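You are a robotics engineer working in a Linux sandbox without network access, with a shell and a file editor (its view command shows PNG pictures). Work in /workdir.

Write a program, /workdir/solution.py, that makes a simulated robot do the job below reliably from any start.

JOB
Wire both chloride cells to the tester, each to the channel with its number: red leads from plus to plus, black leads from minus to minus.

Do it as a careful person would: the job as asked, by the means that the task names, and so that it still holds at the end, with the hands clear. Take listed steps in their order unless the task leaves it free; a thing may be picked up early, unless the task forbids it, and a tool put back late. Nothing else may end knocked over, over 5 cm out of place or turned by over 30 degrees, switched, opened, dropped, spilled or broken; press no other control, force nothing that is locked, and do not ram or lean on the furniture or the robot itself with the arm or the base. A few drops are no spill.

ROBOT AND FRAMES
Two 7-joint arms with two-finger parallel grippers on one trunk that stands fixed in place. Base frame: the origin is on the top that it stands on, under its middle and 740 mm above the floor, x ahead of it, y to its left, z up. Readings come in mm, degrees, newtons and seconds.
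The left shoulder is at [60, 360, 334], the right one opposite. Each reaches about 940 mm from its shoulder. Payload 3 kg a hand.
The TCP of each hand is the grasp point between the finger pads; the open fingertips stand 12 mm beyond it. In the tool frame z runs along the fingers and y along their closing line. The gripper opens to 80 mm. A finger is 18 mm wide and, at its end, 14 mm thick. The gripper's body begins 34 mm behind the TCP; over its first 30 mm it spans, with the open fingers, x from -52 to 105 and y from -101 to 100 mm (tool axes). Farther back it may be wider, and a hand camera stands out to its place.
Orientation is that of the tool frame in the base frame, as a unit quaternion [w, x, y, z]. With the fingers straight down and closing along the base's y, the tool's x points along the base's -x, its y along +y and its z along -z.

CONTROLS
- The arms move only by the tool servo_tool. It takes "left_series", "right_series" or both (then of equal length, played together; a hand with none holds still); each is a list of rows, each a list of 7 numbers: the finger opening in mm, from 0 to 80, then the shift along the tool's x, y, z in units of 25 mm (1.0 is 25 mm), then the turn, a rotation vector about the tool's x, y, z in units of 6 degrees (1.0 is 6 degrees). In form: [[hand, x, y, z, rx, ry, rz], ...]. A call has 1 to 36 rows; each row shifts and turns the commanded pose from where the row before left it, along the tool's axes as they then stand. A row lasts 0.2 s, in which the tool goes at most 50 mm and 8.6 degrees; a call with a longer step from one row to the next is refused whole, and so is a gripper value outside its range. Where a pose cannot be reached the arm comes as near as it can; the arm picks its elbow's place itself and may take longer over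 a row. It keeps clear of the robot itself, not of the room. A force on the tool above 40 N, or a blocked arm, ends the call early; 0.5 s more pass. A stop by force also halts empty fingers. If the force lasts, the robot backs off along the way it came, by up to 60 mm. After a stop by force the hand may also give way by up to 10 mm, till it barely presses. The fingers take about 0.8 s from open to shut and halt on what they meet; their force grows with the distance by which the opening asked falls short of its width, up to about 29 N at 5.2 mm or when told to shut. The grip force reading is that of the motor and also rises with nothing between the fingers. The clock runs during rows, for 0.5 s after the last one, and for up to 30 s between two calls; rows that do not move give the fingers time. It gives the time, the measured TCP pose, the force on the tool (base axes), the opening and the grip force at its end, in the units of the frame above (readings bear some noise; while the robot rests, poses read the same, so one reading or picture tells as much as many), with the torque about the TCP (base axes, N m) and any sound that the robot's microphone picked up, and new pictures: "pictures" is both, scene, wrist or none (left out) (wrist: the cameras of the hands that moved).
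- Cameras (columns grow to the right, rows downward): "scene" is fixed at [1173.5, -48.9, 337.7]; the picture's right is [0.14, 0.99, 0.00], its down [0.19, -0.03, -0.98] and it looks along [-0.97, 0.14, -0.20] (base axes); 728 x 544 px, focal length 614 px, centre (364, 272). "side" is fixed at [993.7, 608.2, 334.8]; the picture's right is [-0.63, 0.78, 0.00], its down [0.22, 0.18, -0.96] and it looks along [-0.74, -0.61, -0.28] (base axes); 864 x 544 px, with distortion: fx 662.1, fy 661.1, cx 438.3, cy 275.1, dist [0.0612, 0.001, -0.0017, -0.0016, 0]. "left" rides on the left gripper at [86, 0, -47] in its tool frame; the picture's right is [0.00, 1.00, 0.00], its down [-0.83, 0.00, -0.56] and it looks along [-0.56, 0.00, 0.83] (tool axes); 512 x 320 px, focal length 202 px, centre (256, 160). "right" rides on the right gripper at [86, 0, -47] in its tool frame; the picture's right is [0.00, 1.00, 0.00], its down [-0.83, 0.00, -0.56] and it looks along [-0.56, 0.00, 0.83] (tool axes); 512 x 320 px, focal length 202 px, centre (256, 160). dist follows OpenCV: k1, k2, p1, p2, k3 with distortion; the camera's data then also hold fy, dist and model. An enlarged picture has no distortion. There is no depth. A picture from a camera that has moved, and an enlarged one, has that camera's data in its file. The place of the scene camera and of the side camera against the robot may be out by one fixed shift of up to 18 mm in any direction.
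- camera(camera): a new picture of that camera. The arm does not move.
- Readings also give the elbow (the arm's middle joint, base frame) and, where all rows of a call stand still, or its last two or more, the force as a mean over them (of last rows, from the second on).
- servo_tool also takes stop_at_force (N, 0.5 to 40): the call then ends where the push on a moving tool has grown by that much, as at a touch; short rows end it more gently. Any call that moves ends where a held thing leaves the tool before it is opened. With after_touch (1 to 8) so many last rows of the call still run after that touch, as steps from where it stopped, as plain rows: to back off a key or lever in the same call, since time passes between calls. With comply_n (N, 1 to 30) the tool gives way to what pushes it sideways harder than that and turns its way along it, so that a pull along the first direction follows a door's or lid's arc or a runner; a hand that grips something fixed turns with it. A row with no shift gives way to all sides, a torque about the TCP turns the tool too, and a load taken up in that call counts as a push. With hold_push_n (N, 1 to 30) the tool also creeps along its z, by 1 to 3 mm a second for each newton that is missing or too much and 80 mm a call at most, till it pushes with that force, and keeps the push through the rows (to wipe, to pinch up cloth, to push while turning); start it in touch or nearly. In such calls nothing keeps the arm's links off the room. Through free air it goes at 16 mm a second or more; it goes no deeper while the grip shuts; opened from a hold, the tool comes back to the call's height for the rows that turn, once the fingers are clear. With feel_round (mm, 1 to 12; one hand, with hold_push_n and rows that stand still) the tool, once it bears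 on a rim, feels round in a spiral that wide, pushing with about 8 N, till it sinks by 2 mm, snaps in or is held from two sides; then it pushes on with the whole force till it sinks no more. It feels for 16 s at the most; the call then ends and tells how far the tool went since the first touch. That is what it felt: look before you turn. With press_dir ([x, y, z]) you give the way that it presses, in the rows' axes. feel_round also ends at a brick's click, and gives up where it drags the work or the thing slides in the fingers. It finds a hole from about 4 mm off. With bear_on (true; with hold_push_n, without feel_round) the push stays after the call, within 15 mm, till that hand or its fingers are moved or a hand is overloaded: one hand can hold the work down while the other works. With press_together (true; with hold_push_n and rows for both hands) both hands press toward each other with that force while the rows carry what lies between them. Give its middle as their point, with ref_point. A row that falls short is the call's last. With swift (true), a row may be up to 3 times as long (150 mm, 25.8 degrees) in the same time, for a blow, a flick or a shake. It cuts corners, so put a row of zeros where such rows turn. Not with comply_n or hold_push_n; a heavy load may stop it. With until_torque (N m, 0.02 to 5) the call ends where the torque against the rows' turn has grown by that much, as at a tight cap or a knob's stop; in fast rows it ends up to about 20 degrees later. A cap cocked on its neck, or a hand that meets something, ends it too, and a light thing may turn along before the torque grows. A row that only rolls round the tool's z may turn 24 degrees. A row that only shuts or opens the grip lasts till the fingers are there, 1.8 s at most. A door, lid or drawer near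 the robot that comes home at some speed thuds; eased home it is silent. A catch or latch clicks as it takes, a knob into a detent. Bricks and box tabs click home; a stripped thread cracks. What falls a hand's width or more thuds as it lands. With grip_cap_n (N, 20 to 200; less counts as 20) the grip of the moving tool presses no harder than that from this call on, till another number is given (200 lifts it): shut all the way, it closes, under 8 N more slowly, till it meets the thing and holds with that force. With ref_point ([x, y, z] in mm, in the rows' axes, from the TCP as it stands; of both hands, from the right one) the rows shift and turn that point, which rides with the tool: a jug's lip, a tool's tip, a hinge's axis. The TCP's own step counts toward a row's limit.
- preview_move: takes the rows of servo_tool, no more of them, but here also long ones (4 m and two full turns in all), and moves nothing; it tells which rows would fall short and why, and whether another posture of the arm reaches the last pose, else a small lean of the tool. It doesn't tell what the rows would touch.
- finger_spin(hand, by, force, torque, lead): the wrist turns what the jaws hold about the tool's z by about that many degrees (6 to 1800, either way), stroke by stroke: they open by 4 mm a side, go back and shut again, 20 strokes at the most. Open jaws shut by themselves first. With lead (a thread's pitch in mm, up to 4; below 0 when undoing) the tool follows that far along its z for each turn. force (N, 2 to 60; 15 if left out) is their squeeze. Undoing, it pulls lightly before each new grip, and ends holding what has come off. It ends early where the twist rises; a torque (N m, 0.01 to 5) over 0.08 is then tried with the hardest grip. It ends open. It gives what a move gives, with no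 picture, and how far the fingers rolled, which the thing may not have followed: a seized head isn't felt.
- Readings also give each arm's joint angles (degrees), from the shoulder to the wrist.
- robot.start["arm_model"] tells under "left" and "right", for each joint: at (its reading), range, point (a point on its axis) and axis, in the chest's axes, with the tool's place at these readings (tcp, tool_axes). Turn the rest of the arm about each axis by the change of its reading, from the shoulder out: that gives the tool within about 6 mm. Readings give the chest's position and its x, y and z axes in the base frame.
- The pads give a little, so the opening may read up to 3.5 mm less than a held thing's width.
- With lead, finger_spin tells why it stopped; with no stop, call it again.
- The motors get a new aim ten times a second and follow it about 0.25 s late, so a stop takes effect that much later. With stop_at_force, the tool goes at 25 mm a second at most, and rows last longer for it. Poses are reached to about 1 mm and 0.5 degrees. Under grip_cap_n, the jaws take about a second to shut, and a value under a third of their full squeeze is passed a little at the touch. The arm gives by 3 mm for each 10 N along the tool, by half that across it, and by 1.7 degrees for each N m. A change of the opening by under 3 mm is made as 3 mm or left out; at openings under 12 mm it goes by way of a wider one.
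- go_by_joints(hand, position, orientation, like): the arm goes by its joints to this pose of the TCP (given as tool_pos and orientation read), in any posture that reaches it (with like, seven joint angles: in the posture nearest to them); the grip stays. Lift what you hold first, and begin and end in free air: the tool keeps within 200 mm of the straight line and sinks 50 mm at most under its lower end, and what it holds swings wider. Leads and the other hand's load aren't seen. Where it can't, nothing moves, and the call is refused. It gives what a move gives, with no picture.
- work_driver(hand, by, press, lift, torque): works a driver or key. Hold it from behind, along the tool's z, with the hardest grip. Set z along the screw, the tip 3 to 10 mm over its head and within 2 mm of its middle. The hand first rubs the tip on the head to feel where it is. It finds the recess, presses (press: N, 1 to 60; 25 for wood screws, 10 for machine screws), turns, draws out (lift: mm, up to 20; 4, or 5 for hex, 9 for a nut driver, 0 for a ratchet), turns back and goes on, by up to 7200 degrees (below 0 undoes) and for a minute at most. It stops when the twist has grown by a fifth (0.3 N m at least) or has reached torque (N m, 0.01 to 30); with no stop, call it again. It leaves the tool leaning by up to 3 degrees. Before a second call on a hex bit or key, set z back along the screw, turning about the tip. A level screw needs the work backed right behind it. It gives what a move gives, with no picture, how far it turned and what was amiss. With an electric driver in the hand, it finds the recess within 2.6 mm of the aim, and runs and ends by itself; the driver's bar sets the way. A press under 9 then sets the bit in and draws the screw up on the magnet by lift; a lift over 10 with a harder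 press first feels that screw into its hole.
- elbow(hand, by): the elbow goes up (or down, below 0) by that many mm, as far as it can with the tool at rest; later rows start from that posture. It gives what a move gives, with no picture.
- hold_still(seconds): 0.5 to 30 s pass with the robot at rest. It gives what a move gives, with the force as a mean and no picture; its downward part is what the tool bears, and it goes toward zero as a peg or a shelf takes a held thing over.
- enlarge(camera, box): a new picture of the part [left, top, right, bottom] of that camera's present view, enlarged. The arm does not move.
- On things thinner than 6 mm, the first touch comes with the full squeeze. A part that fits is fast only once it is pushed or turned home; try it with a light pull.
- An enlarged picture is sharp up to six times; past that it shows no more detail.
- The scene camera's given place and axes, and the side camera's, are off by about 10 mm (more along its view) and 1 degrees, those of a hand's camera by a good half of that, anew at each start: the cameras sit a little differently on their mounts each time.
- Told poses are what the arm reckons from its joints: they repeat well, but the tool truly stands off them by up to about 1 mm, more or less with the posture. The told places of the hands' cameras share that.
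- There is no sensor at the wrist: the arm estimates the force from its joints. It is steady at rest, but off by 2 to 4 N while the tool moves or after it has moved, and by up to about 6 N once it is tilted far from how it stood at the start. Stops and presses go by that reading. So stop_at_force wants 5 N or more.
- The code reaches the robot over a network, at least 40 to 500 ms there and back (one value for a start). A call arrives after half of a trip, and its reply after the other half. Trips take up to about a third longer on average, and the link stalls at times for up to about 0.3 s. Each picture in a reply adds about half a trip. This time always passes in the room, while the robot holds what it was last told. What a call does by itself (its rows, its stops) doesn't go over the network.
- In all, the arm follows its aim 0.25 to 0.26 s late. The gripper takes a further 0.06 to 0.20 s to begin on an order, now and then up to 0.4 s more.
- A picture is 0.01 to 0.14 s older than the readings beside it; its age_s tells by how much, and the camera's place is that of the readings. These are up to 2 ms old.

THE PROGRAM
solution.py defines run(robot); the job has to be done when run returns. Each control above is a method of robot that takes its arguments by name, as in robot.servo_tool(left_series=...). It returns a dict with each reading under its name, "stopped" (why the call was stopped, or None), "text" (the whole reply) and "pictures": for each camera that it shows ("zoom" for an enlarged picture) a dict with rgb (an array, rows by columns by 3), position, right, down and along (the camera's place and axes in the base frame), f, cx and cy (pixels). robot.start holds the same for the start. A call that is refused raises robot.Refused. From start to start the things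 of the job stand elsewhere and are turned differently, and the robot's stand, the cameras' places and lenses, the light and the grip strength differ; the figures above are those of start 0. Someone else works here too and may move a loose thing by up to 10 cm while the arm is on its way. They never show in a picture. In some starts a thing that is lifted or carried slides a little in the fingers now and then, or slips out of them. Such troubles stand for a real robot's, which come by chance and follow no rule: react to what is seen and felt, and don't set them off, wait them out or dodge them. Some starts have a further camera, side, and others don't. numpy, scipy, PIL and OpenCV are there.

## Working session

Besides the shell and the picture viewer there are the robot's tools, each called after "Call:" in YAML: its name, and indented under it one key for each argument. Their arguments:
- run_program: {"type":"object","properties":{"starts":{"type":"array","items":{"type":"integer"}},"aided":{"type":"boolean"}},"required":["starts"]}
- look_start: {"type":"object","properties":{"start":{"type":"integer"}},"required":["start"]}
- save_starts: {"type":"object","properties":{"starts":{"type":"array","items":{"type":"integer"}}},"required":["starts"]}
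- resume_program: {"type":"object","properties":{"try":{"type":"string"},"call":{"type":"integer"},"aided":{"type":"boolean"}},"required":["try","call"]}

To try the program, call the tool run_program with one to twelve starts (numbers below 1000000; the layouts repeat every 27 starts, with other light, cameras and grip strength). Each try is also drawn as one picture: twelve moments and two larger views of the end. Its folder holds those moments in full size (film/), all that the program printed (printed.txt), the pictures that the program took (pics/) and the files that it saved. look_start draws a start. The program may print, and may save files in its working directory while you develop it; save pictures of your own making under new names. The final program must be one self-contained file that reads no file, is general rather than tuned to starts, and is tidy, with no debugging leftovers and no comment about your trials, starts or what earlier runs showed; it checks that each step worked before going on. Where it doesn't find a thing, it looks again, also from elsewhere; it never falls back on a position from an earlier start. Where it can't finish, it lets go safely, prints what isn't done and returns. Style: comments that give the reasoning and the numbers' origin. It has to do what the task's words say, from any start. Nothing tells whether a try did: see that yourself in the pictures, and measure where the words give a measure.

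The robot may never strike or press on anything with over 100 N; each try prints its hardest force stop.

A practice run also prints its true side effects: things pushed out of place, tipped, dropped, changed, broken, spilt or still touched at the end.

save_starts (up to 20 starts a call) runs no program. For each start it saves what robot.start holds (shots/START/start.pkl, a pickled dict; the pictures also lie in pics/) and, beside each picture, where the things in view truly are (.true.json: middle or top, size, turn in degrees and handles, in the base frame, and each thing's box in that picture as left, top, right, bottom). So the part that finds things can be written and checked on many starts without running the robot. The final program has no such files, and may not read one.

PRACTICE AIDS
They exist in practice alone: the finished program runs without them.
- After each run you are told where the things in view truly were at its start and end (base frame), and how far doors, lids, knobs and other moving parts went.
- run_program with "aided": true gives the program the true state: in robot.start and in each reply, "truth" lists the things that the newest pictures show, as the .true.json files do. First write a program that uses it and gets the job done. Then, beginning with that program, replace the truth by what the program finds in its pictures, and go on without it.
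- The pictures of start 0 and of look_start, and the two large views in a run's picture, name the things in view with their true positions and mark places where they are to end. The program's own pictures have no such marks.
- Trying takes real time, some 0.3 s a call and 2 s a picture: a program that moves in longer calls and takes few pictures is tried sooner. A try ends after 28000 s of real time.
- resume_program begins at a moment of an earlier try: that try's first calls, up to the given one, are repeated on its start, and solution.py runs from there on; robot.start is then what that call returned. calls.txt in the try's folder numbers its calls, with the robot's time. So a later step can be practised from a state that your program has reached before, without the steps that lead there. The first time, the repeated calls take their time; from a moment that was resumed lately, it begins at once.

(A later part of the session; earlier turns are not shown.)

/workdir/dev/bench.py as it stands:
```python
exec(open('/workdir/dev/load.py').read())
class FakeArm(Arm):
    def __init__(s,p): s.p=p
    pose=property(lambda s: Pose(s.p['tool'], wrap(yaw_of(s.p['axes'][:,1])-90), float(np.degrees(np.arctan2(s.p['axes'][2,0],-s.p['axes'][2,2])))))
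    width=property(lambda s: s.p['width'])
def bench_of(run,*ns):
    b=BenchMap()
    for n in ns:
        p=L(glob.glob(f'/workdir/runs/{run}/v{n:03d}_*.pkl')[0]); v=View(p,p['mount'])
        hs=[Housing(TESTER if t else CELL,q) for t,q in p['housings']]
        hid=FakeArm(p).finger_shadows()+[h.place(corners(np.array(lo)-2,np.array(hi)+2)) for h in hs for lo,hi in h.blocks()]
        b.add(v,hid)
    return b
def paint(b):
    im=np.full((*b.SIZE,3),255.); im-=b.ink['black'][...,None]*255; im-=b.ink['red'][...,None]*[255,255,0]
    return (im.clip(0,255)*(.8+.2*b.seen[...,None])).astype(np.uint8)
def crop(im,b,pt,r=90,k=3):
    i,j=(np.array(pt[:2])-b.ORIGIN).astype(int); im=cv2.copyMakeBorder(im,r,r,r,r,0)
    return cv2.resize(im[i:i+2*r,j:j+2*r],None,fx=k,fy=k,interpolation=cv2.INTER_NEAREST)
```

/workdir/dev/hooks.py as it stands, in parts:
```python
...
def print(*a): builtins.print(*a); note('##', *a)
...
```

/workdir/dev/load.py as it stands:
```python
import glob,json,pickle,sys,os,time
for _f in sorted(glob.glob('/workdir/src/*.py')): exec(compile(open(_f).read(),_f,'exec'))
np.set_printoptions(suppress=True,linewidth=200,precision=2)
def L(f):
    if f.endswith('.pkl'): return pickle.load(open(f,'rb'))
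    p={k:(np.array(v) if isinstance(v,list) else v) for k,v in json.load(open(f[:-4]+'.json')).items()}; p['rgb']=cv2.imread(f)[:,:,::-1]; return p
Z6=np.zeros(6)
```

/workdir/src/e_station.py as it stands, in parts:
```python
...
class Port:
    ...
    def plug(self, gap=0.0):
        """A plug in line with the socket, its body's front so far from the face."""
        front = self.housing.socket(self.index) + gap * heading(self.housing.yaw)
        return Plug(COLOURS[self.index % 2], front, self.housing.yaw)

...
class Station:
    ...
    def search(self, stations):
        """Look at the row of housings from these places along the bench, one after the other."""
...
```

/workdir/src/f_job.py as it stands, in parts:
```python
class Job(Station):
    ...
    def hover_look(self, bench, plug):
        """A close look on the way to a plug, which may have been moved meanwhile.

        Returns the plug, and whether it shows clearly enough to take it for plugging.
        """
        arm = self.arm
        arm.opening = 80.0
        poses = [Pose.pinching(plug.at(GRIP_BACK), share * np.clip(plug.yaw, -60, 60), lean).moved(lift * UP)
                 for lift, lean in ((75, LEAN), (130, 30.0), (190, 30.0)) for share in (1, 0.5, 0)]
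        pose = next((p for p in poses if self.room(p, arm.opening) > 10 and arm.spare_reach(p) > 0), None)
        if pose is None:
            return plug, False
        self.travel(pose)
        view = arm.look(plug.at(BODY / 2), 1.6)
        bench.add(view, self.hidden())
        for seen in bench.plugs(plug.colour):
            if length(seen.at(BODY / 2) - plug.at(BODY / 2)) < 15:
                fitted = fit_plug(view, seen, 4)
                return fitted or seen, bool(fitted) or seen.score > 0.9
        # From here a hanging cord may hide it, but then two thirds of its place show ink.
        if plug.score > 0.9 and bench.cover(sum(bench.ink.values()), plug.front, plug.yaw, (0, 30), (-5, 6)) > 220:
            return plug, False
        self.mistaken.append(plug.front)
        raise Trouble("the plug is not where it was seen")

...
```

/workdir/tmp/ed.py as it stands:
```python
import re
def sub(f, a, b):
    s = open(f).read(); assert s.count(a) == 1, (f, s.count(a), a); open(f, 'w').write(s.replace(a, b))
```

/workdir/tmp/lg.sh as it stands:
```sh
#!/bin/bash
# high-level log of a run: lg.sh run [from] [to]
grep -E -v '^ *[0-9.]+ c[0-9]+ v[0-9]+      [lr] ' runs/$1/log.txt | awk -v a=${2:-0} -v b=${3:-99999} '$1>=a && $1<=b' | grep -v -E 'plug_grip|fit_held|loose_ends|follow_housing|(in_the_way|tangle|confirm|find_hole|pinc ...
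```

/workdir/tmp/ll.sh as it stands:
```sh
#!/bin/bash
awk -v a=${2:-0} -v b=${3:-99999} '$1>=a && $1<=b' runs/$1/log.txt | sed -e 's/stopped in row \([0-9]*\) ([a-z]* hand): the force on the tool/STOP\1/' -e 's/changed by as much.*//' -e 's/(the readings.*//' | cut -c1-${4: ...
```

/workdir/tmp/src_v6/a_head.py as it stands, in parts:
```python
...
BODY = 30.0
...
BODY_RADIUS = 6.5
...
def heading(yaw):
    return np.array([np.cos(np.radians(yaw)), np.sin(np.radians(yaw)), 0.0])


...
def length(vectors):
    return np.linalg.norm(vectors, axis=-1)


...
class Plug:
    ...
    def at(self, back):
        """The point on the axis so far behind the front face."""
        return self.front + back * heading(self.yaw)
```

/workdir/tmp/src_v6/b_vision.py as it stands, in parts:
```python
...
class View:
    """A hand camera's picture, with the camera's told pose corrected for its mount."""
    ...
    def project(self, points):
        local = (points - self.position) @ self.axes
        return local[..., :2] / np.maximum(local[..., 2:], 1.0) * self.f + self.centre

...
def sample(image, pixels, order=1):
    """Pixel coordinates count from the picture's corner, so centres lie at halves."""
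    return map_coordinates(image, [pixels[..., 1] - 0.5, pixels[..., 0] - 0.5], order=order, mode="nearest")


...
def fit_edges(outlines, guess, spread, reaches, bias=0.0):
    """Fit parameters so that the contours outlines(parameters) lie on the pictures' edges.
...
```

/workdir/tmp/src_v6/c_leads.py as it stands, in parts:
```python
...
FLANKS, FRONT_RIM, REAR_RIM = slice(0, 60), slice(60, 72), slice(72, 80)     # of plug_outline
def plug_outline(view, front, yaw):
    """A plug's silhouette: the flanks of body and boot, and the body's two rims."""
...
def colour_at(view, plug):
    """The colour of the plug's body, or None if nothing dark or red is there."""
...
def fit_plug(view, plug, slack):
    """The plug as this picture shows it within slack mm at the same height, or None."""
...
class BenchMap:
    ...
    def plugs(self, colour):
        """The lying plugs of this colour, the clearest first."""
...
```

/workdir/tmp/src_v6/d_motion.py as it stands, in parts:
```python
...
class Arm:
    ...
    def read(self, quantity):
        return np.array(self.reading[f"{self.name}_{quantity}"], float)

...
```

Call:
resume_program:
  try: "026_start58"
  call: 124
  aided: true

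```text
start 58: the program ran to its end; ended at 316 s after 56 calls; force stops 0; side effects: none; picture: runs/027_start58/film.png
truly, at the start (base frame, mm): black lead middle [568.0, -349.0, 2.0]; black plug middle [451.0, -387.0, 7.0], turned 77.0 degrees; black plug middle [478.0, -266.0, 7.0], turned 77.0 degrees; red lead middle [526.0, -106.0, 3.0]; red plug middle [466.0, -198.0, 7.0], turned 109.0 degrees; red plug middle [394.0, -101.0, 7.0], turned 113.0 degrees; black lead middle [543.0, -116.0, 4.0]; black plug middle [406.0, -133.0, 7.0], turned 72.0 degrees; black plug middle [493.0, -5.0, 7.0], turned 60.0 degrees; red lead middle [515.0, 124.0, 3.0]; red plug middle [397.0, 91.0, 7.0], turned 75.0 degrees; red plug middle [428.0, 211.0, 7.0], turned 75.0 degrees; chloride cell middle [258.0, -397.0, 72.0], turned 105.0 degrees; chloride cell middle [207.0, 120.0, 72.0], turned 84.0 degrees
truly, at the end (base frame, mm): black lead middle [435.0, -327.0, 22.0]; black plug middle [348.0, -428.0, 45.0], turned 102.0 degrees; black plug middle [328.0, -249.0, 45.0], turned 90.0 degrees; red lead middle [428.0, -255.0, 23.0]; red plug middle [327.0, -336.0, 45.0], turned 102.0 degrees; red plug middle [326.0, -187.0, 45.0], turned 90.0 degrees; black lead middle [581.0, -58.0, 2.0]; black plug middle [462.0, -73.0, 7.0], turned 70.0 degrees; black plug middle [493.0, -1.0, 7.0], turned 90.0 degrees; red lead middle [515.0, 124.0, 3.0]; red plug middle [397.0, 91.0, 7.0], turned 75.0 degrees; red plug middle [428.0, 211.0, 7.0], turned 75.0 degrees; chloride cell middle [262.0, -398.0, 72.0], turned 102.0 degrees; chloride cell middle [207.0, 120.0, 72.0], turned 84.0 degrees
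```

```bash
cd /workdir; tmp/lg.sh 027_start58 0 9999 170; tmp/ll.sh 027_start58 0 9999 150 | grep -E "<press|push_home|inspect \["
```

```text
 219.7 c128 v2 find_lead [Wire(cell 1 plus)] -> [, [Plug(r [383.5 -96. ] -30 s0.98)]]
 219.7 c128 v2 tangle [, Plug(r [383.5 -96. ] -30 s0.98)] -> X(black on top at [ 491.9 -174.7])
 219.7 c128 v2 choose [, Wire(cell 1 plus), [Plug(r [383.5 -96. ] -30 s0.98)], None] -> Plug(r [383.5 -96. ] -30 s0.98)
 223.2 c130 v3 hover_look [, Plug(r [383.5 -96. ] -30 s0.98)] -> [Plug(r [386.2 -96. ] -29 s1.00), True]
 223.2 c130 v3 tangle [, Plug(r [386.2 -96. ] -29 s1.00)] -> X(black on top at [ 490.8 -174.4])
 225.3 c132 v4 hover_look [, Plug(b [ 396.8 -127.4] -24 s0.92)] -> [Plug(b [ 397.5 -133.3] -17 s1.00), True]
 225.3 c132 v4 tug_grip [, Wire(channel 2 minus), Plug(b [ 397.5 -133.3] -17 s1.00)] -> Grip(Pose([ 386.2 -132.    15. ] y-17 l40) b-12 y0 p0)
 227.3 c134 v5 hover_look [, Plug(r [386.2 -96. ] -29 s1.00)] -> [Plug(r [386.7 -96.2] -29 s1.00), True]
 227.3 c134 v5 tug_grip [, Wire(cell 1 plus), Plug(r [386.7 -96.2] -29 s1.00)] -> Grip(Pose([376.9 -90.7  15. ] y-29 l40) b-12 y0 p0)
 238.4 c140 v5 part [, Plug(r [386.2 -96. ] -29 s1.00), Plug(b [ 396.8 -127.4] -24 s0.92)] -> None
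 238.4 c140 v5 lift_off [, X(black on top at [ 490.8 -174.4])] -> None
 240.9 c142 v6 find_lead [Wire(cell 1 plus)] -> [, [Plug(r [395.4 -71.5] -42 s0.96)]]
 240.9 c142 v6 tangle [, Plug(r [395.4 -71.5] -42 s0.96)] -> X(black on top at [ 486.5 -171.5])
 240.9 c142 v6 choose [, Wire(cell 1 plus), [Plug(r [395.4 -71.5] -42 s0.96)], None] -> Plug(r [395.4 -71.5] -42 s0.96)
 244.5 c144 v7 hover_look [, Plug(r [395.4 -71.5] -42 s0.96)] -> [Plug(r [396.7 -71.6] -44 s1.00), True]
 244.5 c144 v7 tangle [, Plug(r [396.7 -71.6] -44 s1.00)] -> X(black on top at [ 485.7 -169.8])
 246.9 c146 v8 hover_look [, Plug(b [ 396.8 -127.4] -24 s0.98)] -> [Plug(b [ 397.4 -132.9] -16 s1.00), True]
 246.9 c146 v8 tug_grip [, Wire(channel 2 minus), Plug(b [ 397.4 -132.9] -16 s1.00)] -> Grip(Pose([ 410.5 -136.5   14.4] y-16 l20) b18 y0 p0)
 246.9 c146 v8 free_place [, Wire(channel 2 minus), [396.7 -71.6   6.5], Grip(Pose([ 410.5 -136.5   14.4] y-16 l20) b18 y0 p0), ] -> Pose([465.6 -71.6  14.4] y0 l20)
 266.5 c153 v8 lift_off [, X(black on top at [ 485.7 -169.8])] -> None
 268.8 c155 v9 find_lead [Wire(cell 1 plus)] -> [, [Plug(r [396.5 -72.4] -48 s0.98)]]
 268.8 c155 v9 choose [, Wire(cell 1 plus), [Plug(r [396.5 -72.4] -48 s0.98)], None] -> Plug(r [396.5 -72.4] -48 s0.98)
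 272.3 c157 v10 hover_look [, Plug(r [396.5 -72.4] -48 s0.98)] -> [Plug(r [398.8 -72.2] -49 s1.00), True]
 288.2 c164 v12 line_up [channel 1 plus, [13.4 -0.5 22.4]] -> [13.4  0.7 22.4]
 293.4 c167 v12      r nudge<press<<genexpr> 3 [ 346.2 -187.3   54.3] y0.2 l39.6 w11.4 F [ 9.7 -1.6  0.1]  
 294.2 c168 v12      r nudge<press<<genexpr> 1 [ 345.9 -187.5   54.3] y0.0 l39.5 w11.4 F [12.2 -0.2 -1.2]  
 298.9 c169 v12      r twist<press<<genexpr> 20 [ 345.  -187.3   53.8] y0.0 l39.8 w11.4 F [ 7.7  1.4 -1.2]  
 300.0 c170 v12      r nudge<press<<genexpr> 2 [ 344.9 -187.4   54.1] y-0.0 l39.4 w11.4 F [13.4  0.2 -3.8]  
 304.7 c171 v12      r twist<press<<genexpr> 20 [ 340.8 -187.4   53.7] y-0.1 l39.9 w11.4 F [ 4.6  0.8 -1.5]  snap
 305.8 c172 v12      r nudge<press<push_home 2 [ 340.8 -187.4   53.9] y-0.2 l39.7 w11.4 F [10.7 -0.1 -0.4]  
 310.4 c173 v12      r twist<press<push_home 20 [ 340.8 -187.3   53.7] y-0.2 l39.7 w11.4 F [12.1 -0.2  0.1]  
 310.4 c173 v12 push_home [channel 1 plus, [13.4  0.7 22.4]] -> True
 315.3 c178 v14 inspect [channel 1 plus] -> -0.8
```

```bash
cd /workdir; sed -n 1,81p src/c_leads.py; cat > tmp/t_fit3.py <<'EOF'
exec(open('/workdir/dev/bench.py').read())
p=L(glob.glob('/workdir/runs/027_start58/v008_*.pkl')[0]); v=View(p,p['mount'])
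b=bench_of('027_start58',6,7,8)
seen=[q for q in b.plugs('black') if length(q.front[:2]-[397,-130])<15][0]
f=fit_plug(v,seen,4); print(seen,f)
im=cv2.resize(p['rgb'][:,:,::-1].copy(),None,fx=4,fy=4,interpolation=cv2.INTER_CUBIC)
for q,c in ((seen,(0,255,0)),(f,(0,255,255))):
    _,px,_=plug_outline(v,q.front,q.yaw)
    for x in px: cv2.circle(im,tuple(int(k*4) for k in x),2,c,-1)
c=(v.project(f.at(12))*4).astype(int)
cv2.imwrite('/workdir/tmp/v.png',im[max(c[1]-330,0):c[1]+330,c[0]-330:c[0]+330])
EOF
python tmp/t_fit3.py
```

```text
# --------------------------------------------------------------------------------- leads

# Scores of a plug on the map: a free one has 0.9 to 1, one half covered 0.83, and a cord that
# hangs in the air, and so looks thick, up to 0.84.
LIKELY, CLEAR = 0.8, 0.85
FLANKS, FRONT_RIM, REAR_RIM = slice(0, 60), slice(60, 72), slice(72, 80)     # of plug_outline


def plug_outline(view, front, yaw):
    """A plug's silhouette: the flanks of body and boot, and the body's two rims."""
    axis = heading(yaw)
    camera_back = (view.position - front) @ axis
    towards = view.position - front - camera_back * axis
    distance, towards = length(towards), unit(towards)
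    across = np.cross(axis, towards)
    on_boot = np.linspace(0.3, 0.85, 6)
    backs = np.r_[np.linspace(1.5, BODY - 2, 24), BODY + BOOT * on_boot]
    radii = np.r_[np.full(24, BODY_RADIUS), np.interp(on_boot, [0, 1], BOOT_RADII)][:, None]
    points, tangents, outward = [], [], []
    for side in (-1, 1):
        rim = radii / distance * towards + side * np.sqrt(1 - (radii / distance) ** 2) * across
        points.append(front + backs[:, None] * axis + radii * rim)
        tangents.append(np.tile(axis, (len(backs), 1)))
        outward.append(np.tile(side * across, (len(backs), 1)))
    # Of an end face, the far rim borders on the background if the face is in view.  Pin
    # and boot cover the middle of the rims.
    for back, way, shares in ((0.0, -1, np.linspace(0.45, 0.8, 6)), (BODY, 1, np.linspace(0.76, 0.9, 4))):
        shares = np.r_[-shares, shares][:, None]
        near = np.sign((back - camera_back) * way)
        rim = shares * across + near * np.sqrt(1 - shares ** 2) * towards
        points.append(front + back * axis + BODY_RADIUS * rim)
        tangents.append(np.cross(axis, rim))
        outward.append(np.tile(way * axis, (len(shares), 1)))
    return view.outline(np.vstack(points), np.vstack(tangents), np.vstack(outward))


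def colour_at(view, plug):
    """The colour of the plug's body, or None if nothing dark or red is there."""
    pixels = view.project(np.array([plug.at(back) for back in np.linspace(3, 15, 7)]))
    flanks = view.project(np.array([plug.at(4.0) + side * heading(plug.yaw + 90) for side in (-12, 12)]))
    r, g, _ = (np.median(sample(channel, pixels)) for channel in cv2.split(view.rgb / 255))
    if excess(r, g) > 0.2:
        return "red"
    return "black" if g < 0.85 * sample(view.rgb[..., 1] / 255, flanks).max() else None


def fit_plug(view, plug, slack):
    """The plug as this picture shows it within slack mm at the same height, or None."""
    height = plug.front[2]
    reach = max(slack * view.f / length(plug.front - view.position), 4.0)
    # The middle, not the front, is fitted, so that place and yaw are independent.
    def placed(values):
        return np.array([*values[:2], height]) - BODY / 2 * heading(values[2]), values[2]

    values, misses = fit_edges(lambda v: [plug_outline(view, *placed(v))], [*plug.at(BODY / 2)[:2], plug.yaw],
                               [slack, slack, 3 * slack], [reach, reach * 0.7, reach / 2, reach / 3, 3, 2.5])
    fitted = Plug(plug.colour, *placed(values))
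    matched = np.abs(misses) < 1.5
    flanks, rim = matched[FLANKS].mean(), matched[FRONT_RIM].mean()
    return fitted if flanks > 0.45 and rim > 0.3 and colour_at(view, fitted) == plug.colour else None


def fit_held(view, plug):
    """The front of a held plug, or None.  The pads keep its yaw and hide all but 12 mm of it."""
    free = np.r_[0:10, 30:40, FRONT_RIM]

    def outlines(values):
        _, pixels, normals = plug_outline(view, np.array([*values, plug.front[2]]), plug.yaw)
        return [(view, pixels[free], normals[free])]

    millimetre = view.f / length(plug.front - view.position)
    for back in (0.0, -4.0, 4.0):        # pads that turn a plug into line also shift it along itself
        values, misses = fit_edges(outlines, plug.at(back)[:2], [4, 4], millimetre * np.array([5, 3, 2, 1, 0.6]))
        matched = np.abs(misses) < 0.4 * millimetre
        if min(matched[:20].mean(), matched[20:].mean()) > 0.4:
            return np.array([*values, plug.front[2]])
    return None


Plug(colour='black', front=array([ 398.23, -132.86,    6.5 ]), yaw=-18.0, score=np.float64(0.987087607383728)) Plug(colour='black', front=array([ 397.39, -132.85,    6.5 ]), yaw=np.float64(-15.724469670679484), score=1.0)
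```

View /workdir/tmp/v.png

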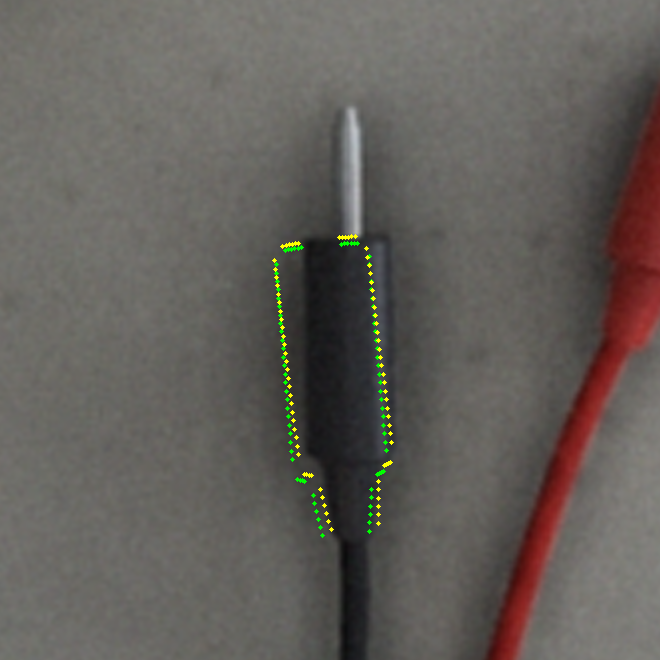

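```bash
cd /workdir; sed -n 1,110p src/b_vision.py
```

```text
# ------------------------------------------------------------------------------ pictures

class View:
    """A hand camera's picture, with the camera's told pose corrected for its mount."""

    def __init__(self, picture, mount):
        self.rgb = np.asarray(picture["rgb"], np.float32)
        self.f = picture["f"]
        self.centre = np.array([picture["cx"], picture["cy"]])
        self.size = np.array(self.rgb.shape[1::-1])
        u, _, vt = np.linalg.svd(np.stack([picture["right"], picture["down"], picture["along"]], 1))
        self.told = np.asarray(picture["position"], float), u @ vt
        self.set_mount(mount)
        # A lens blurs light, not its gamma code, so edges lie true only in linear light.
        # Green is low on red, black and blue alike and high on bench and housings.
        self.light = cv2.GaussianBlur((self.rgb[..., 1] / 255) ** 2.3, (0, 0), 0.7)

    def set_mount(self, mount):
        """mount: the camera's shift and turn from its told pose, in its own axes."""
        position, axes = self.told
        self.position = position + axes @ mount[:3]
        self.axes = axes @ Rotation.from_rotvec(np.radians(mount[3:6])).as_matrix()

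    def project(self, points):
        local = (points - self.position) @ self.axes
        return local[..., :2] / np.maximum(local[..., 2:], 1.0) * self.f + self.centre

    def at_height(self, pixels, z):
        """Where the rays through these pixels meet the level z."""
        flat = (np.asarray(pixels, float) - self.centre) / self.f
        rays = np.concatenate([flat, np.ones_like(flat[..., :1])], -1) @ self.axes.T
        return self.position + rays * (z - self.position[2]) / np.minimum(rays[..., 2:], -1e-3)

    def shows(self, pixels, margin=0.0):
        return np.all((pixels >= margin) & (pixels <= self.size - margin), -1)

    def outline(self, points, tangents, outward):
        """A contour in space as pixels, and its outward normals in the picture."""
        pixels = self.project(points)
        along = unit(self.project(points + 0.1 * tangents) - pixels)
        normals = along[:, ::-1] * [1, -1]
        side = np.sum((self.project(points + 0.1 * outward) - pixels) * normals, 1)
        return self, pixels, normals * np.where(side < 0, -1, 1)[:, None]

    def balanced(self):
        """The picture over its median colour: bench and housings, which fill it, become 1."""
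        return self.rgb / np.median(self.rgb[::4, ::4].reshape(-1, 3), 0)


def sample(image, pixels, order=1):
    """Pixel coordinates count from the picture's corner, so centres lie at halves."""
    return map_coordinates(image, [pixels[..., 1] - 0.5, pixels[..., 0] - 0.5], order=order, mode="nearest")


def ramp(values, low, high):
    return np.clip((values - low) / (high - low), 0, 1)


def excess(a, b):
    """By how much one colour channel exceeds another, whatever the brightness."""
    return (a - b) / (a + b + 0.1)


def find_edges(view, pixels, normals, reach):
    """The steepest step from dark to light along each normal: its offset, and if it is real."""
    step = 0.5
    offsets = np.arange(-reach - 2.0, reach + 2.01, step)
    profiles = sample(view.light, pixels[:, None] + normals[:, None] * offsets[:, None], order=3)
    slopes = np.gradient(profiles, axis=1)
    rows = np.arange(len(pixels))
    best = slopes[:, 4:-4].argmax(1) + 4
    before, peak, after = (slopes[rows, best + k] for k in (-1, 0, 1))
    fraction = 0.5 * (before - after) / np.minimum(before - 2 * peak + after, -1e-9)
    dark, light = profiles[rows, best - 4], profiles[rows, best + 4]
    real = (peak >= before) & (peak >= after) & (light > 1.35 * dark + 0.008) & view.shows(pixels, 3)
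    return offsets[best] + step * np.clip(fraction, -1, 1), real


def fit_edges(outlines, guess, spread, reaches, bias=0.0):
    """Fit parameters so that the contours outlines(parameters) lie on the pictures' edges.

    The search narrows over reaches (pixels).  spread tells how far each parameter may well
    be from its guess.  Cauchy weights discount hidden parts and strange edges.  Returns the
    parameters and each contour point's remaining offset (NaN where no edge was found).
    """
    def pixels(values):
        return np.vstack([outline[1] for outline in outlines(values)])

    guess, spread = np.array(guess, float), np.array(spread, float)
    values = guess.copy()
    for reach in reaches:
        contours = outlines(values)
        offsets, real = map(np.concatenate, zip(*(find_edges(*c, reach) for c in contours)))
        offsets = offsets - bias
        real &= np.isfinite(offsets)
        offsets = np.where(real, offsets, 0.0)
        normals = np.vstack([c[2] for c in contours])
        start = pixels(values)
        slopes = np.stack([np.sum((pixels(values + 0.01 * e) - start) * normals, 1) / 0.01
                           for e in np.eye(len(values))], 1)
        change = np.zeros(len(values))
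        for scale in np.geomspace(reach, max(reach / 6, 0.4), 8):
            weights = real / (1 + ((offsets - slopes @ change) / scale) ** 2)
            matrix = slopes.T @ (slopes * weights[:, None]) + np.diag(spread ** -2)
            change = np.linalg.solve(matrix, slopes.T @ (weights * offsets) + (guess - values) / spread ** 2)
        values = values + change
    return values, np.where(real, offsets - slopes @ change, np.nan)
```

```bash
cd /workdir; cat > tmp/t_fit4.py <<'EOF'
exec(open('/workdir/dev/bench.py').read())
import re
from multiprocessing import Pool
def contrast(v,q):
    _,px,n=plug_outline(v,q.front,q.yaw)
    i,o=(sample(v.light,px+w*1.2*n) for w in (-1,1))
    return np.mean((o-i)/(o+i+0.01))
def one(j):
    run,n,col,x,y,yaw,sc=j
    fs=glob.glob(f'/workdir/runs/{run}/v{n:03d}_hover_look.pkl')
    if not fs: return None
    p=L(fs[0]); v=View(p,p['mount'])
    q=Plug(col,np.array([x,y,6.5]),yaw)
    fits=[]
    for a in (0,-3,3):
        for d in (0,-8,8):
            s=Plug(col,q.at(15)+a*heading(yaw+90)-15*heading(yaw+d),yaw+d)
            f=fit_plug(v,s,4)
            if f: fits.append((contrast(v,f),f))
    if not fits: return (run,n,col,sc,None)
    c,f=max(fits,key=lambda t:t[0])
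    return (run,n,col,sc,round(float(abs((f.front-q.front)@heading(f.yaw+90))),1),round(float(abs(f.yaw-q.yaw)),1),round(float(contrast(v,q)),2),round(float(c),2))
jobs=[]
for run in sorted(glob.glob('/workdir/runs/02[46]_*')):
    for line in open(run+'/log.txt'):
        g=re.search(r' v(\d+) hover_look .* -> \[Plug\((\w) \[ *([-\d.]+) +([-\d.]+) *\] ([-\d]+) s([\d.]+)',line)
        if g: jobs.append((run.split('/')[-1],int(g[1]),{'r':'red','b':'black'}[g[2]],float(g[3]),float(g[4]),float(g[5]),float(g[6])))
with Pool(8) as P: R=[r for r in P.map(one,jobs) if r]
print(len(R),'nofit',sum(r[4] is None for r in R),'unfitted',sum(r[3]<1 for r in R))
for r in R:
    if r[4] is not None and r[4]>1.5: print(r)
EOF
nproc; time python tmp/t_fit4.py
```

```text
2
280 nofit 11 unfitted 13
('024_start2', 30, 'red', 1.0, 3.8, 0.7, 0.14, 0.26)
('024_start2', 71, 'red', 1.0, 3.8, 2.0, 0.19, 0.27)
('024_start54', 28, 'black', 1.0, 3.5, 1.3, 0.23, 0.26)
('024_start54', 42, 'black', 1.0, 3.4, 0.4, 0.28, 0.29)
('024_start54', 55, 'red', 1.0, 3.9, 1.5, 0.16, 0.19)
('024_start57', 41, 'red', 1.0, 3.6, 1.1, 0.21, 0.24)
('024_start57', 48, 'black', 1.0, 3.4, 0.4, 0.28, 0.29)
('024_start57', 61, 'red', 1.0, 3.6, 1.0, 0.22, 0.24)
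('024_start58', 57, 'red', 1.0, 4.4, 6.0, 0.12, 0.23)
('024_start60', 55, 'black', 1.0, 3.6, 1.1, 0.28, 0.3)
('024_start60', 68, 'red', 1.0, 3.7, 0.3, 0.23, 0.24)
('024_start61', 54, 'red', 1.0, 3.8, 1.1, 0.22, 0.25)
('024_start83', 27, 'black', 0.92, 6.6, 9.0, 0.17, 0.36)
('024_start83', 71, 'red', 1.0, 3.9, 1.8, 0.21, 0.26)
('026_start110', 71, 'red', 1.0, 3.9, 1.8, 0.17, 0.3)
('026_start58', 46, 'black', 1.0, 4.2, 7.1, 0.16, 0.25)
('026_start58', 50, 'black', 1.0, 4.0, 6.5, 0.18, 0.25)
('026_start58', 54, 'black', 0.94, 3.7, 6.1, 0.09, 0.26)
('026_start58', 62, 'black', 1.0, 3.2, 0.1, 0.18, 0.21)
('026_start62', 22, 'black', 1.0, 4.4, 7.4, 0.19, 0.32)
('026_start62', 35, 'red', 1.0, 4.4, 2.5, 0.11, 0.29)
('026_start62', 37, 'red', 1.0, 4.3, 3.0, 0.22, 0.26)
('026_start62', 44, 'black', 1.0, 3.4, 1.0, 0.3, 0.3)
('026_start65', 45, 'black', 0.94, 6.3, 9.1, 0.17, 0.37)
('026_start65', 58, 'red', 1.0, 4.1, 2.0, 0.21, 0.27)
('026_start65', 60, 'black', 1.0, 3.5, 0.7, 0.32, 0.34)
('026_start81', 68, 'red', 1.0, 4.4, 2.8, 0.21, 0.22)
('026_start82', 29, 'red', 1.0, 4.9, 2.9, 0.02, 0.25)
('026_start82', 54, 'black', 1.0, 3.8, 6.1, 0.15, 0.28)
('026_start82', 85, 'red', 1.0, 4.0, 1.5, 0.23, 0.25)
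('026_start85', 35, 'red', 1.0, 3.7, 0.7, 0.22, 0.24)
('026_start85', 86, 'black', 1.0, 3.2, 0.0, 0.25, 0.28)
('026_start87', 64, 'red', 1.0, 4.0, 1.0, 0.22, 0.26)
('026_start88', 22, 'black', 0.98, 3.6, 6.6, 0.11, 0.36)
('026_start88', 29, 'red', 1.0, 3.5, 1.9, 0.2, 0.25)
('026_start88', 48, 'red', 1.0, 3.4, 0.5, 0.22, 0.28)
('026_start88', 70, 'red', 1.0, 4.6, 3.5, 0.2, 0.25)
('026_start90', 44, 'black', 1.0, 3.4, 2.1, 0.15, 0.27)
('026_start90', 53, 'black', 0.95, 4.5, 5.1, 0.15, 0.35)
real	0m36.216s
user	1m8.092s
sys	0m3.552s
```

```bash
cd /workdir; cat > tmp/t_fit5.py <<'EOF'
src=open('/workdir/tmp/t_fit4.py').read().split('with Pool')[0]; exec(src)
want=[('024_start2',30),('024_start54',28),('024_start54',55),('024_start57',41),('024_start58',57),('024_start83',27),('026_start62',35),('026_start82',29),('026_start88',70),('026_start90',44),('026_start85',86),('026_start62',44)]
ims=[]
for run,n,col,x,y,yaw,sc in jobs:
    if (run,n) not in want: continue
    p=L(f'/workdir/runs/{run}/v{n:03d}_hover_look.pkl'); v=View(p,p['mount']); q=Plug(col,np.array([x,y,6.5]),yaw); fits=[]
    for a in (0,-3,3):
        for d in (0,-8,8):
            f=fit_plug(v,Plug(col,q.at(15)+a*heading(yaw+90)-15*heading(yaw+d),yaw+d),4)
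            if f: fits.append((contrast(v,f),f))
    f=max(fits,key=lambda t:t[0])[1]
    im=cv2.resize(p['rgb'][:,:,::-1].copy(),None,fx=3,fy=3,interpolation=cv2.INTER_CUBIC)
    for w,c in ((q,(0,255,0)),(f,(0,255,255))):
        for x in plug_outline(v,w.front,w.yaw)[1]: cv2.circle(im,tuple(int(k*3) for k in x),1,c,-1)
    c=(v.project(f.at(14))*3).astype(int)+200; im=cv2.copyMakeBorder(im,200,200,200,200,0)
    im=im[c[1]-170:c[1]+170,c[0]-110:c[0]+110].copy(); cv2.putText(im,f'{run} {n}',(3,14),0,.45,(255,255,255)); ims.append(im)
cv2.imwrite('/workdir/tmp/v.png',np.vstack([np.hstack(ims[:6]),np.hstack(ims[6:12])]))
EOF
python tmp/t_fit5.py
```

```text
(no output)
```

View /workdir/tmp/v.png

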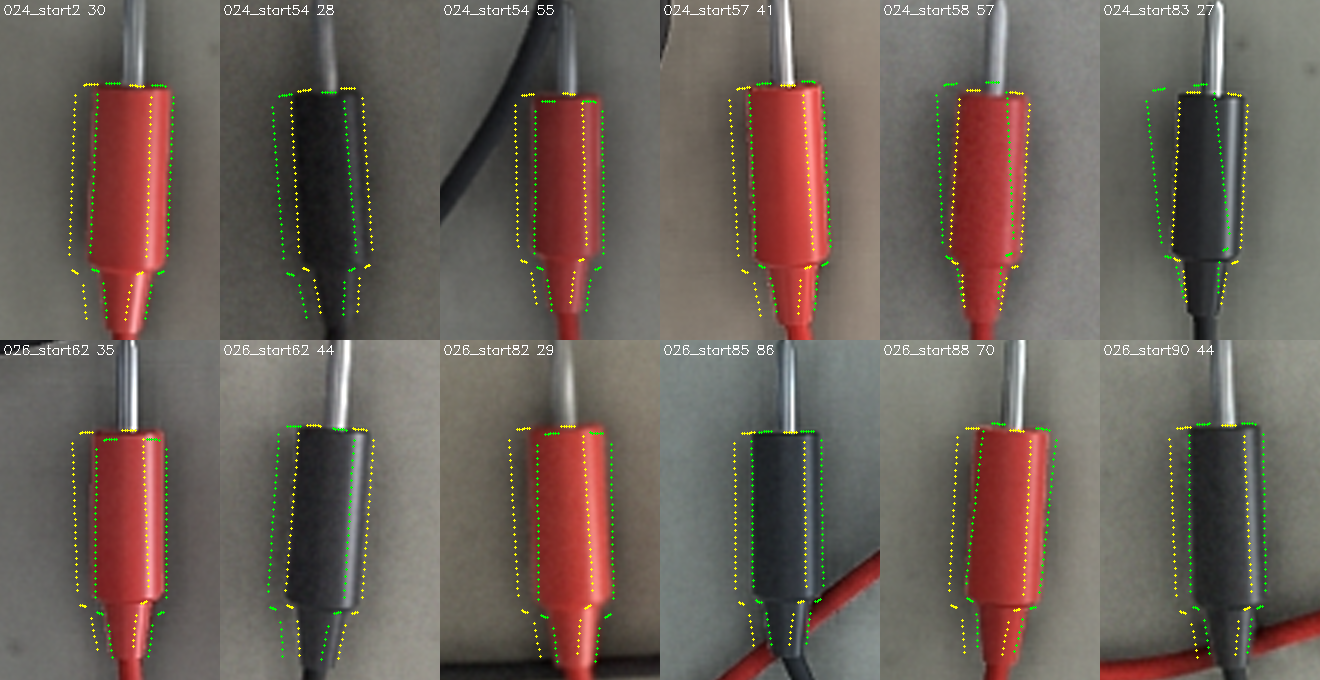

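```bash
cd /workdir; cat > tmp/t_fit6.py <<'EOF'
src=open('/workdir/tmp/t_fit4.py').read().split('with Pool')[0]; exec(src)
def contrast(v,q):
    _,px,n=plug_outline(v,q.front,q.yaw)
    i,o=(sample(v.light,px+w*2.0*n) for w in (-1,1))
    c=(o-i)/(o+i+0.01)
    return c[FRONT_RIM].reshape(2,-1).mean(1).min()+c[FLANKS].reshape(2,-1)[:,24:].mean(1).min()
def best(v,q):
    fits=[f for a in (0,-3,3) for f in [fit_plug(v,Plug(q.colour,q.front+a*heading(q.yaw+90),q.yaw),4)] if f]
    return max(fits,key=lambda f:contrast(v,f),default=None)
def one(j):
    run,n,col,x,y,yaw,sc=j
    fs=glob.glob(f'/workdir/runs/{run}/v{n:03d}_hover_look.pkl')
    if not fs: return None
    p=L(fs[0]); v=View(p,p['mount']); q=Plug(col,np.array([x,y,6.5]),yaw); f=best(v,q)
    if f is None or abs((f.front-q.front)@heading(f.yaw+90))<1.5: return None
    im=cv2.resize(p['rgb'][:,:,::-1].copy(),None,fx=2,fy=2,interpolation=cv2.INTER_CUBIC)
    for w,c in ((q,(0,255,0)),(f,(0,255,255))):
        for x in plug_outline(v,w.front,w.yaw)[1]: cv2.circle(im,tuple(int(k*2) for k in x),1,c,-1)
    c=(v.project(f.at(14))*2).astype(int)+200; im=cv2.copyMakeBorder(im,200,200,200,200,0)
    im=im[c[1]-115:c[1]+115,c[0]-65:c[0]+65].copy(); cv2.putText(im,f'{run[1:3]}_{run[9:]} {n}',(3,14),0,.45,(255,255,255)); return im
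with Pool(2) as P: ims=[r for r in P.map(one,jobs) if r is not None]
print(len(ims))
while len(ims)%9: ims.append(ims[0]*0)
cv2.imwrite('/workdir/tmp/v.png',np.vstack([np.hstack(ims[i:i+9]) for i in range(0,len(ims),9)]))
EOF
python tmp/t_fit6.py
```

```text
31
```

View /workdir/tmp/v.png

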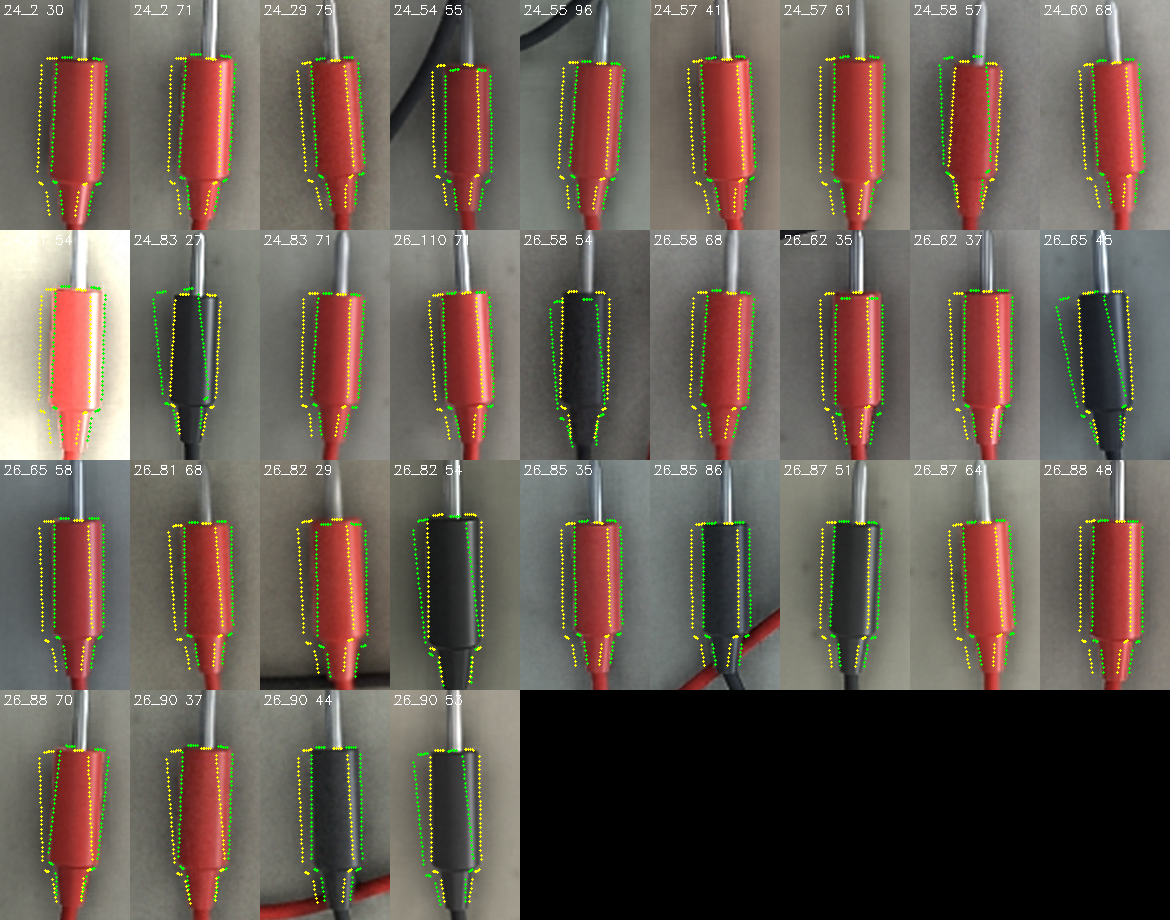

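```bash
cd /workdir; python - <<'EOF'
s=open('tmp/t_fit6.py').read()
a=s.index('def contrast'); b=s.index('def best')
s=s[:a]+'''def contrast(v,q):
    _,px,n=plug_outline(v,q.front,q.yaw)
    steps=[np.diff(sample(ch,px[FLANKS,None]+n[FLANKS,None]*np.array([[-1.5],[1.5]])))[:,0] for ch in cv2.split(v.rgb)]
    return length(np.transpose(steps)).reshape(2,-1).mean(1).min()
'''+s[b:]
open('tmp/t_fit6.py','w').write(s)
EOF
python tmp/t_fit6.py
```

```text
18
```

View /workdir/tmp/v.png

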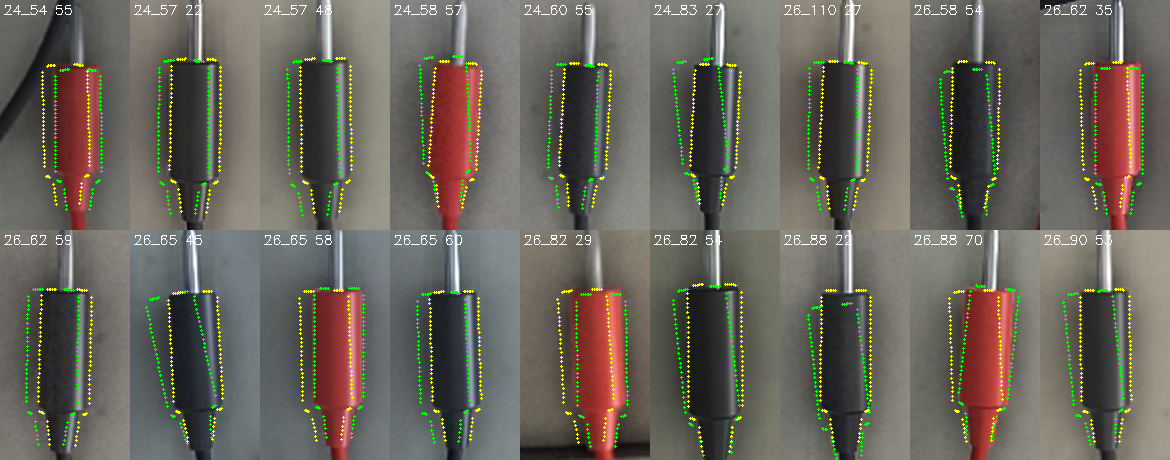

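```bash
cd /workdir; grep -n "fit_plug" src/*.py; cat > tmp/p1.py <<'EOF'
exec(open('/workdir/tmp/ed.py').read())
C='/workdir/src/c_leads.py'; F='/workdir/src/f_job.py'
s=open(C).read()
a=s.index('def fit_plug'); b=s.index('def fit_held')
s=s[:a]+'''def fit_plug(view, plug):
    """A lying plug as this picture shows it within 4 mm of its place on the map, or None.

    A shadow on one side and a streak of gloss on the other make a second outline, 3 mm
    beside the true one.  Only the true one has a sharp step in colour on both flanks.
    """
    def placed(values):          # the middle is fitted, so that place and yaw are independent
        return np.array([*values[:2], BODY_RADIUS]) - BODY / 2 * heading(values[2]), values[2]

    def weaker_flank(candidate):
        _, pixels, normals = plug_outline(view, candidate.front, candidate.yaw)
        inside, outside = (np.transpose([sample(channel, (pixels + way * normals)[FLANKS]) for channel in cv2.split(view.rgb)])
                           for way in (-1.5, 1.5))
        return length(outside - inside).reshape(2, -1).mean(1).min()

    fits, reach = [], max(4 * view.f / length(plug.front - view.position), 4.0)
    for aside in (0, -3, 3):
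        guess = [*(plug.at(BODY / 2) + aside * heading(plug.yaw + 90))[:2], plug.yaw]
        values, misses = fit_edges(lambda v: [plug_outline(view, *placed(v))], guess, [4, 4, 12],
                                   [reach, reach * 0.7, reach / 2, reach / 3, 3, 2.5])
        fit, matched = Plug(plug.colour, *placed(values)), np.abs(misses) < 1.5
        if matched[FLANKS].mean() > 0.45 and matched[FRONT_RIM].mean() > 0.3 and colour_at(view, fit) == plug.colour:
            fits.append(fit)
    return max([*fits, plug], key=weaker_flank) if fits else None


'''+s[b:]
open(C,'w').write(s)
sub(F,'fit_plug(view, seen, 4)','fit_plug(view, seen)')
EOF
python tmp/p1.py; cat > tmp/t_fit7.py <<'EOF'
src=open('/workdir/tmp/t_fit4.py').read().split('with Pool')[0]; exec(src)
def one(j):
    run,n,col,x,y,yaw,sc=j
    fs=glob.glob(f'/workdir/runs/{run}/v{n:03d}_hover_look.pkl')
    if not fs: return 'nofile'
    p=L(fs[0]); v=View(p,p['mount']); q=Plug(col,np.array([x,y,6.5]),yaw)
    b=bench_of(run,n); seen=[s for s in b.plugs(col) if length(s.at(15)-q.at(15))<15]
    if not seen: return 'unseen'
    f=fit_plug(v,seen[0])
    if f is None: return 'nofit'
    if abs((f.front-q.front)@heading(f.yaw+90))<1.5: return 'map' if f is seen[0] else 'same'
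    im=cv2.resize(p['rgb'][:,:,::-1].copy(),None,fx=2,fy=2,interpolation=cv2.INTER_CUBIC)
    for w,c in ((q,(0,255,0)),(f,(0,255,255))):
        for x in plug_outline(v,w.front,w.yaw)[1]: cv2.circle(im,tuple(int(k*2) for k in x),1,c,-1)
    c=(v.project(f.at(14))*2).astype(int)+200; im=cv2.copyMakeBorder(im,200,200,200,200,0)
    im=im[c[1]-115:c[1]+115,c[0]-65:c[0]+65].copy(); cv2.putText(im,f'{run[1:3]}_{run[9:]} {n} {"M"*(f is seen[0])}',(3,14),0,.45,(255,255,255)); return im
with Pool(2) as P: R=P.map(one,jobs)
ims=[r for r in R if not isinstance(r,str)]
import collections; print(len(ims),collections.Counter(r for r in R if isinstance(r,str)))
while len(ims)%9: ims.append(ims[0]*0)
cv2.imwrite('/workdir/tmp/v.png',np.vstack([np.hstack(ims[i:i+9]) for i in range(0,len(ims),9)]))
EOF
time python tmp/t_fit7.py
```

```text
src/c_leads.py:49:def fit_plug(view, plug, slack):
src/f_job.py:383:                fitted = fit_plug(view, seen, 4)
33 Counter({'same': 218, 'map': 18, 'nofit': 10, 'unseen': 1})
real	0m45.136s
user	1m18.783s
sys	0m7.087s
```

View /workdir/tmp/v.png

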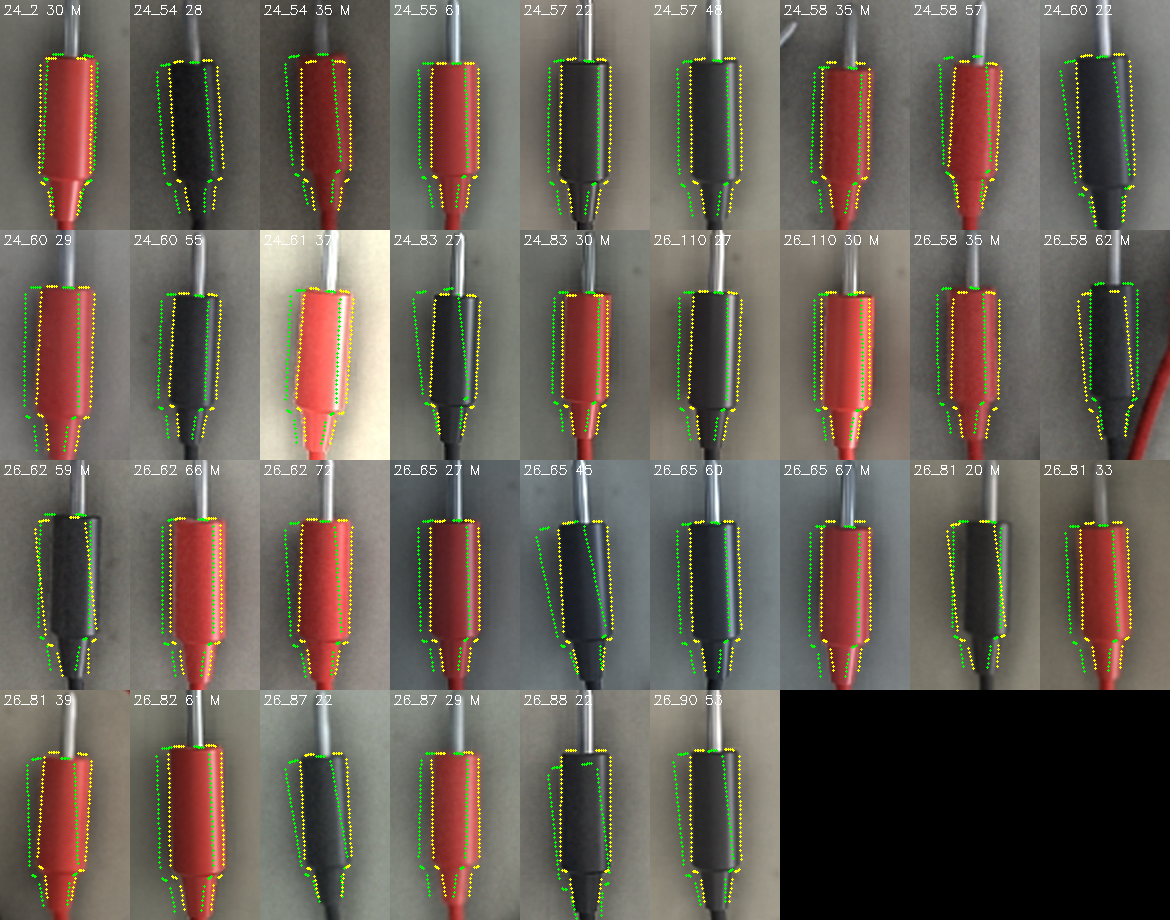

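```bash
cd /workdir; cat > tmp/p1.py <<'EOF'
exec(open('/workdir/tmp/ed.py').read())
C='/workdir/src/c_leads.py'
sub(C,'''    for aside in (0, -3, 3):
        guess = [*(plug.at(BODY / 2) + aside * heading(plug.yaw + 90))[:2], plug.yaw]
''','''    for aside, skew in itertools.product((0, -3, 3), (0, -7, 7)):
        guess = [*(plug.at(BODY / 2) + aside * heading(plug.yaw + 90))[:2], plug.yaw + skew]
''')
EOF
python tmp/p1.py; time python tmp/t_fit7.py
```

```text
37 Counter({'same': 219, 'map': 13, 'nofit': 10, 'unseen': 1})
real	1m11.641s
user	2m3.756s
sys	0m8.422s
```

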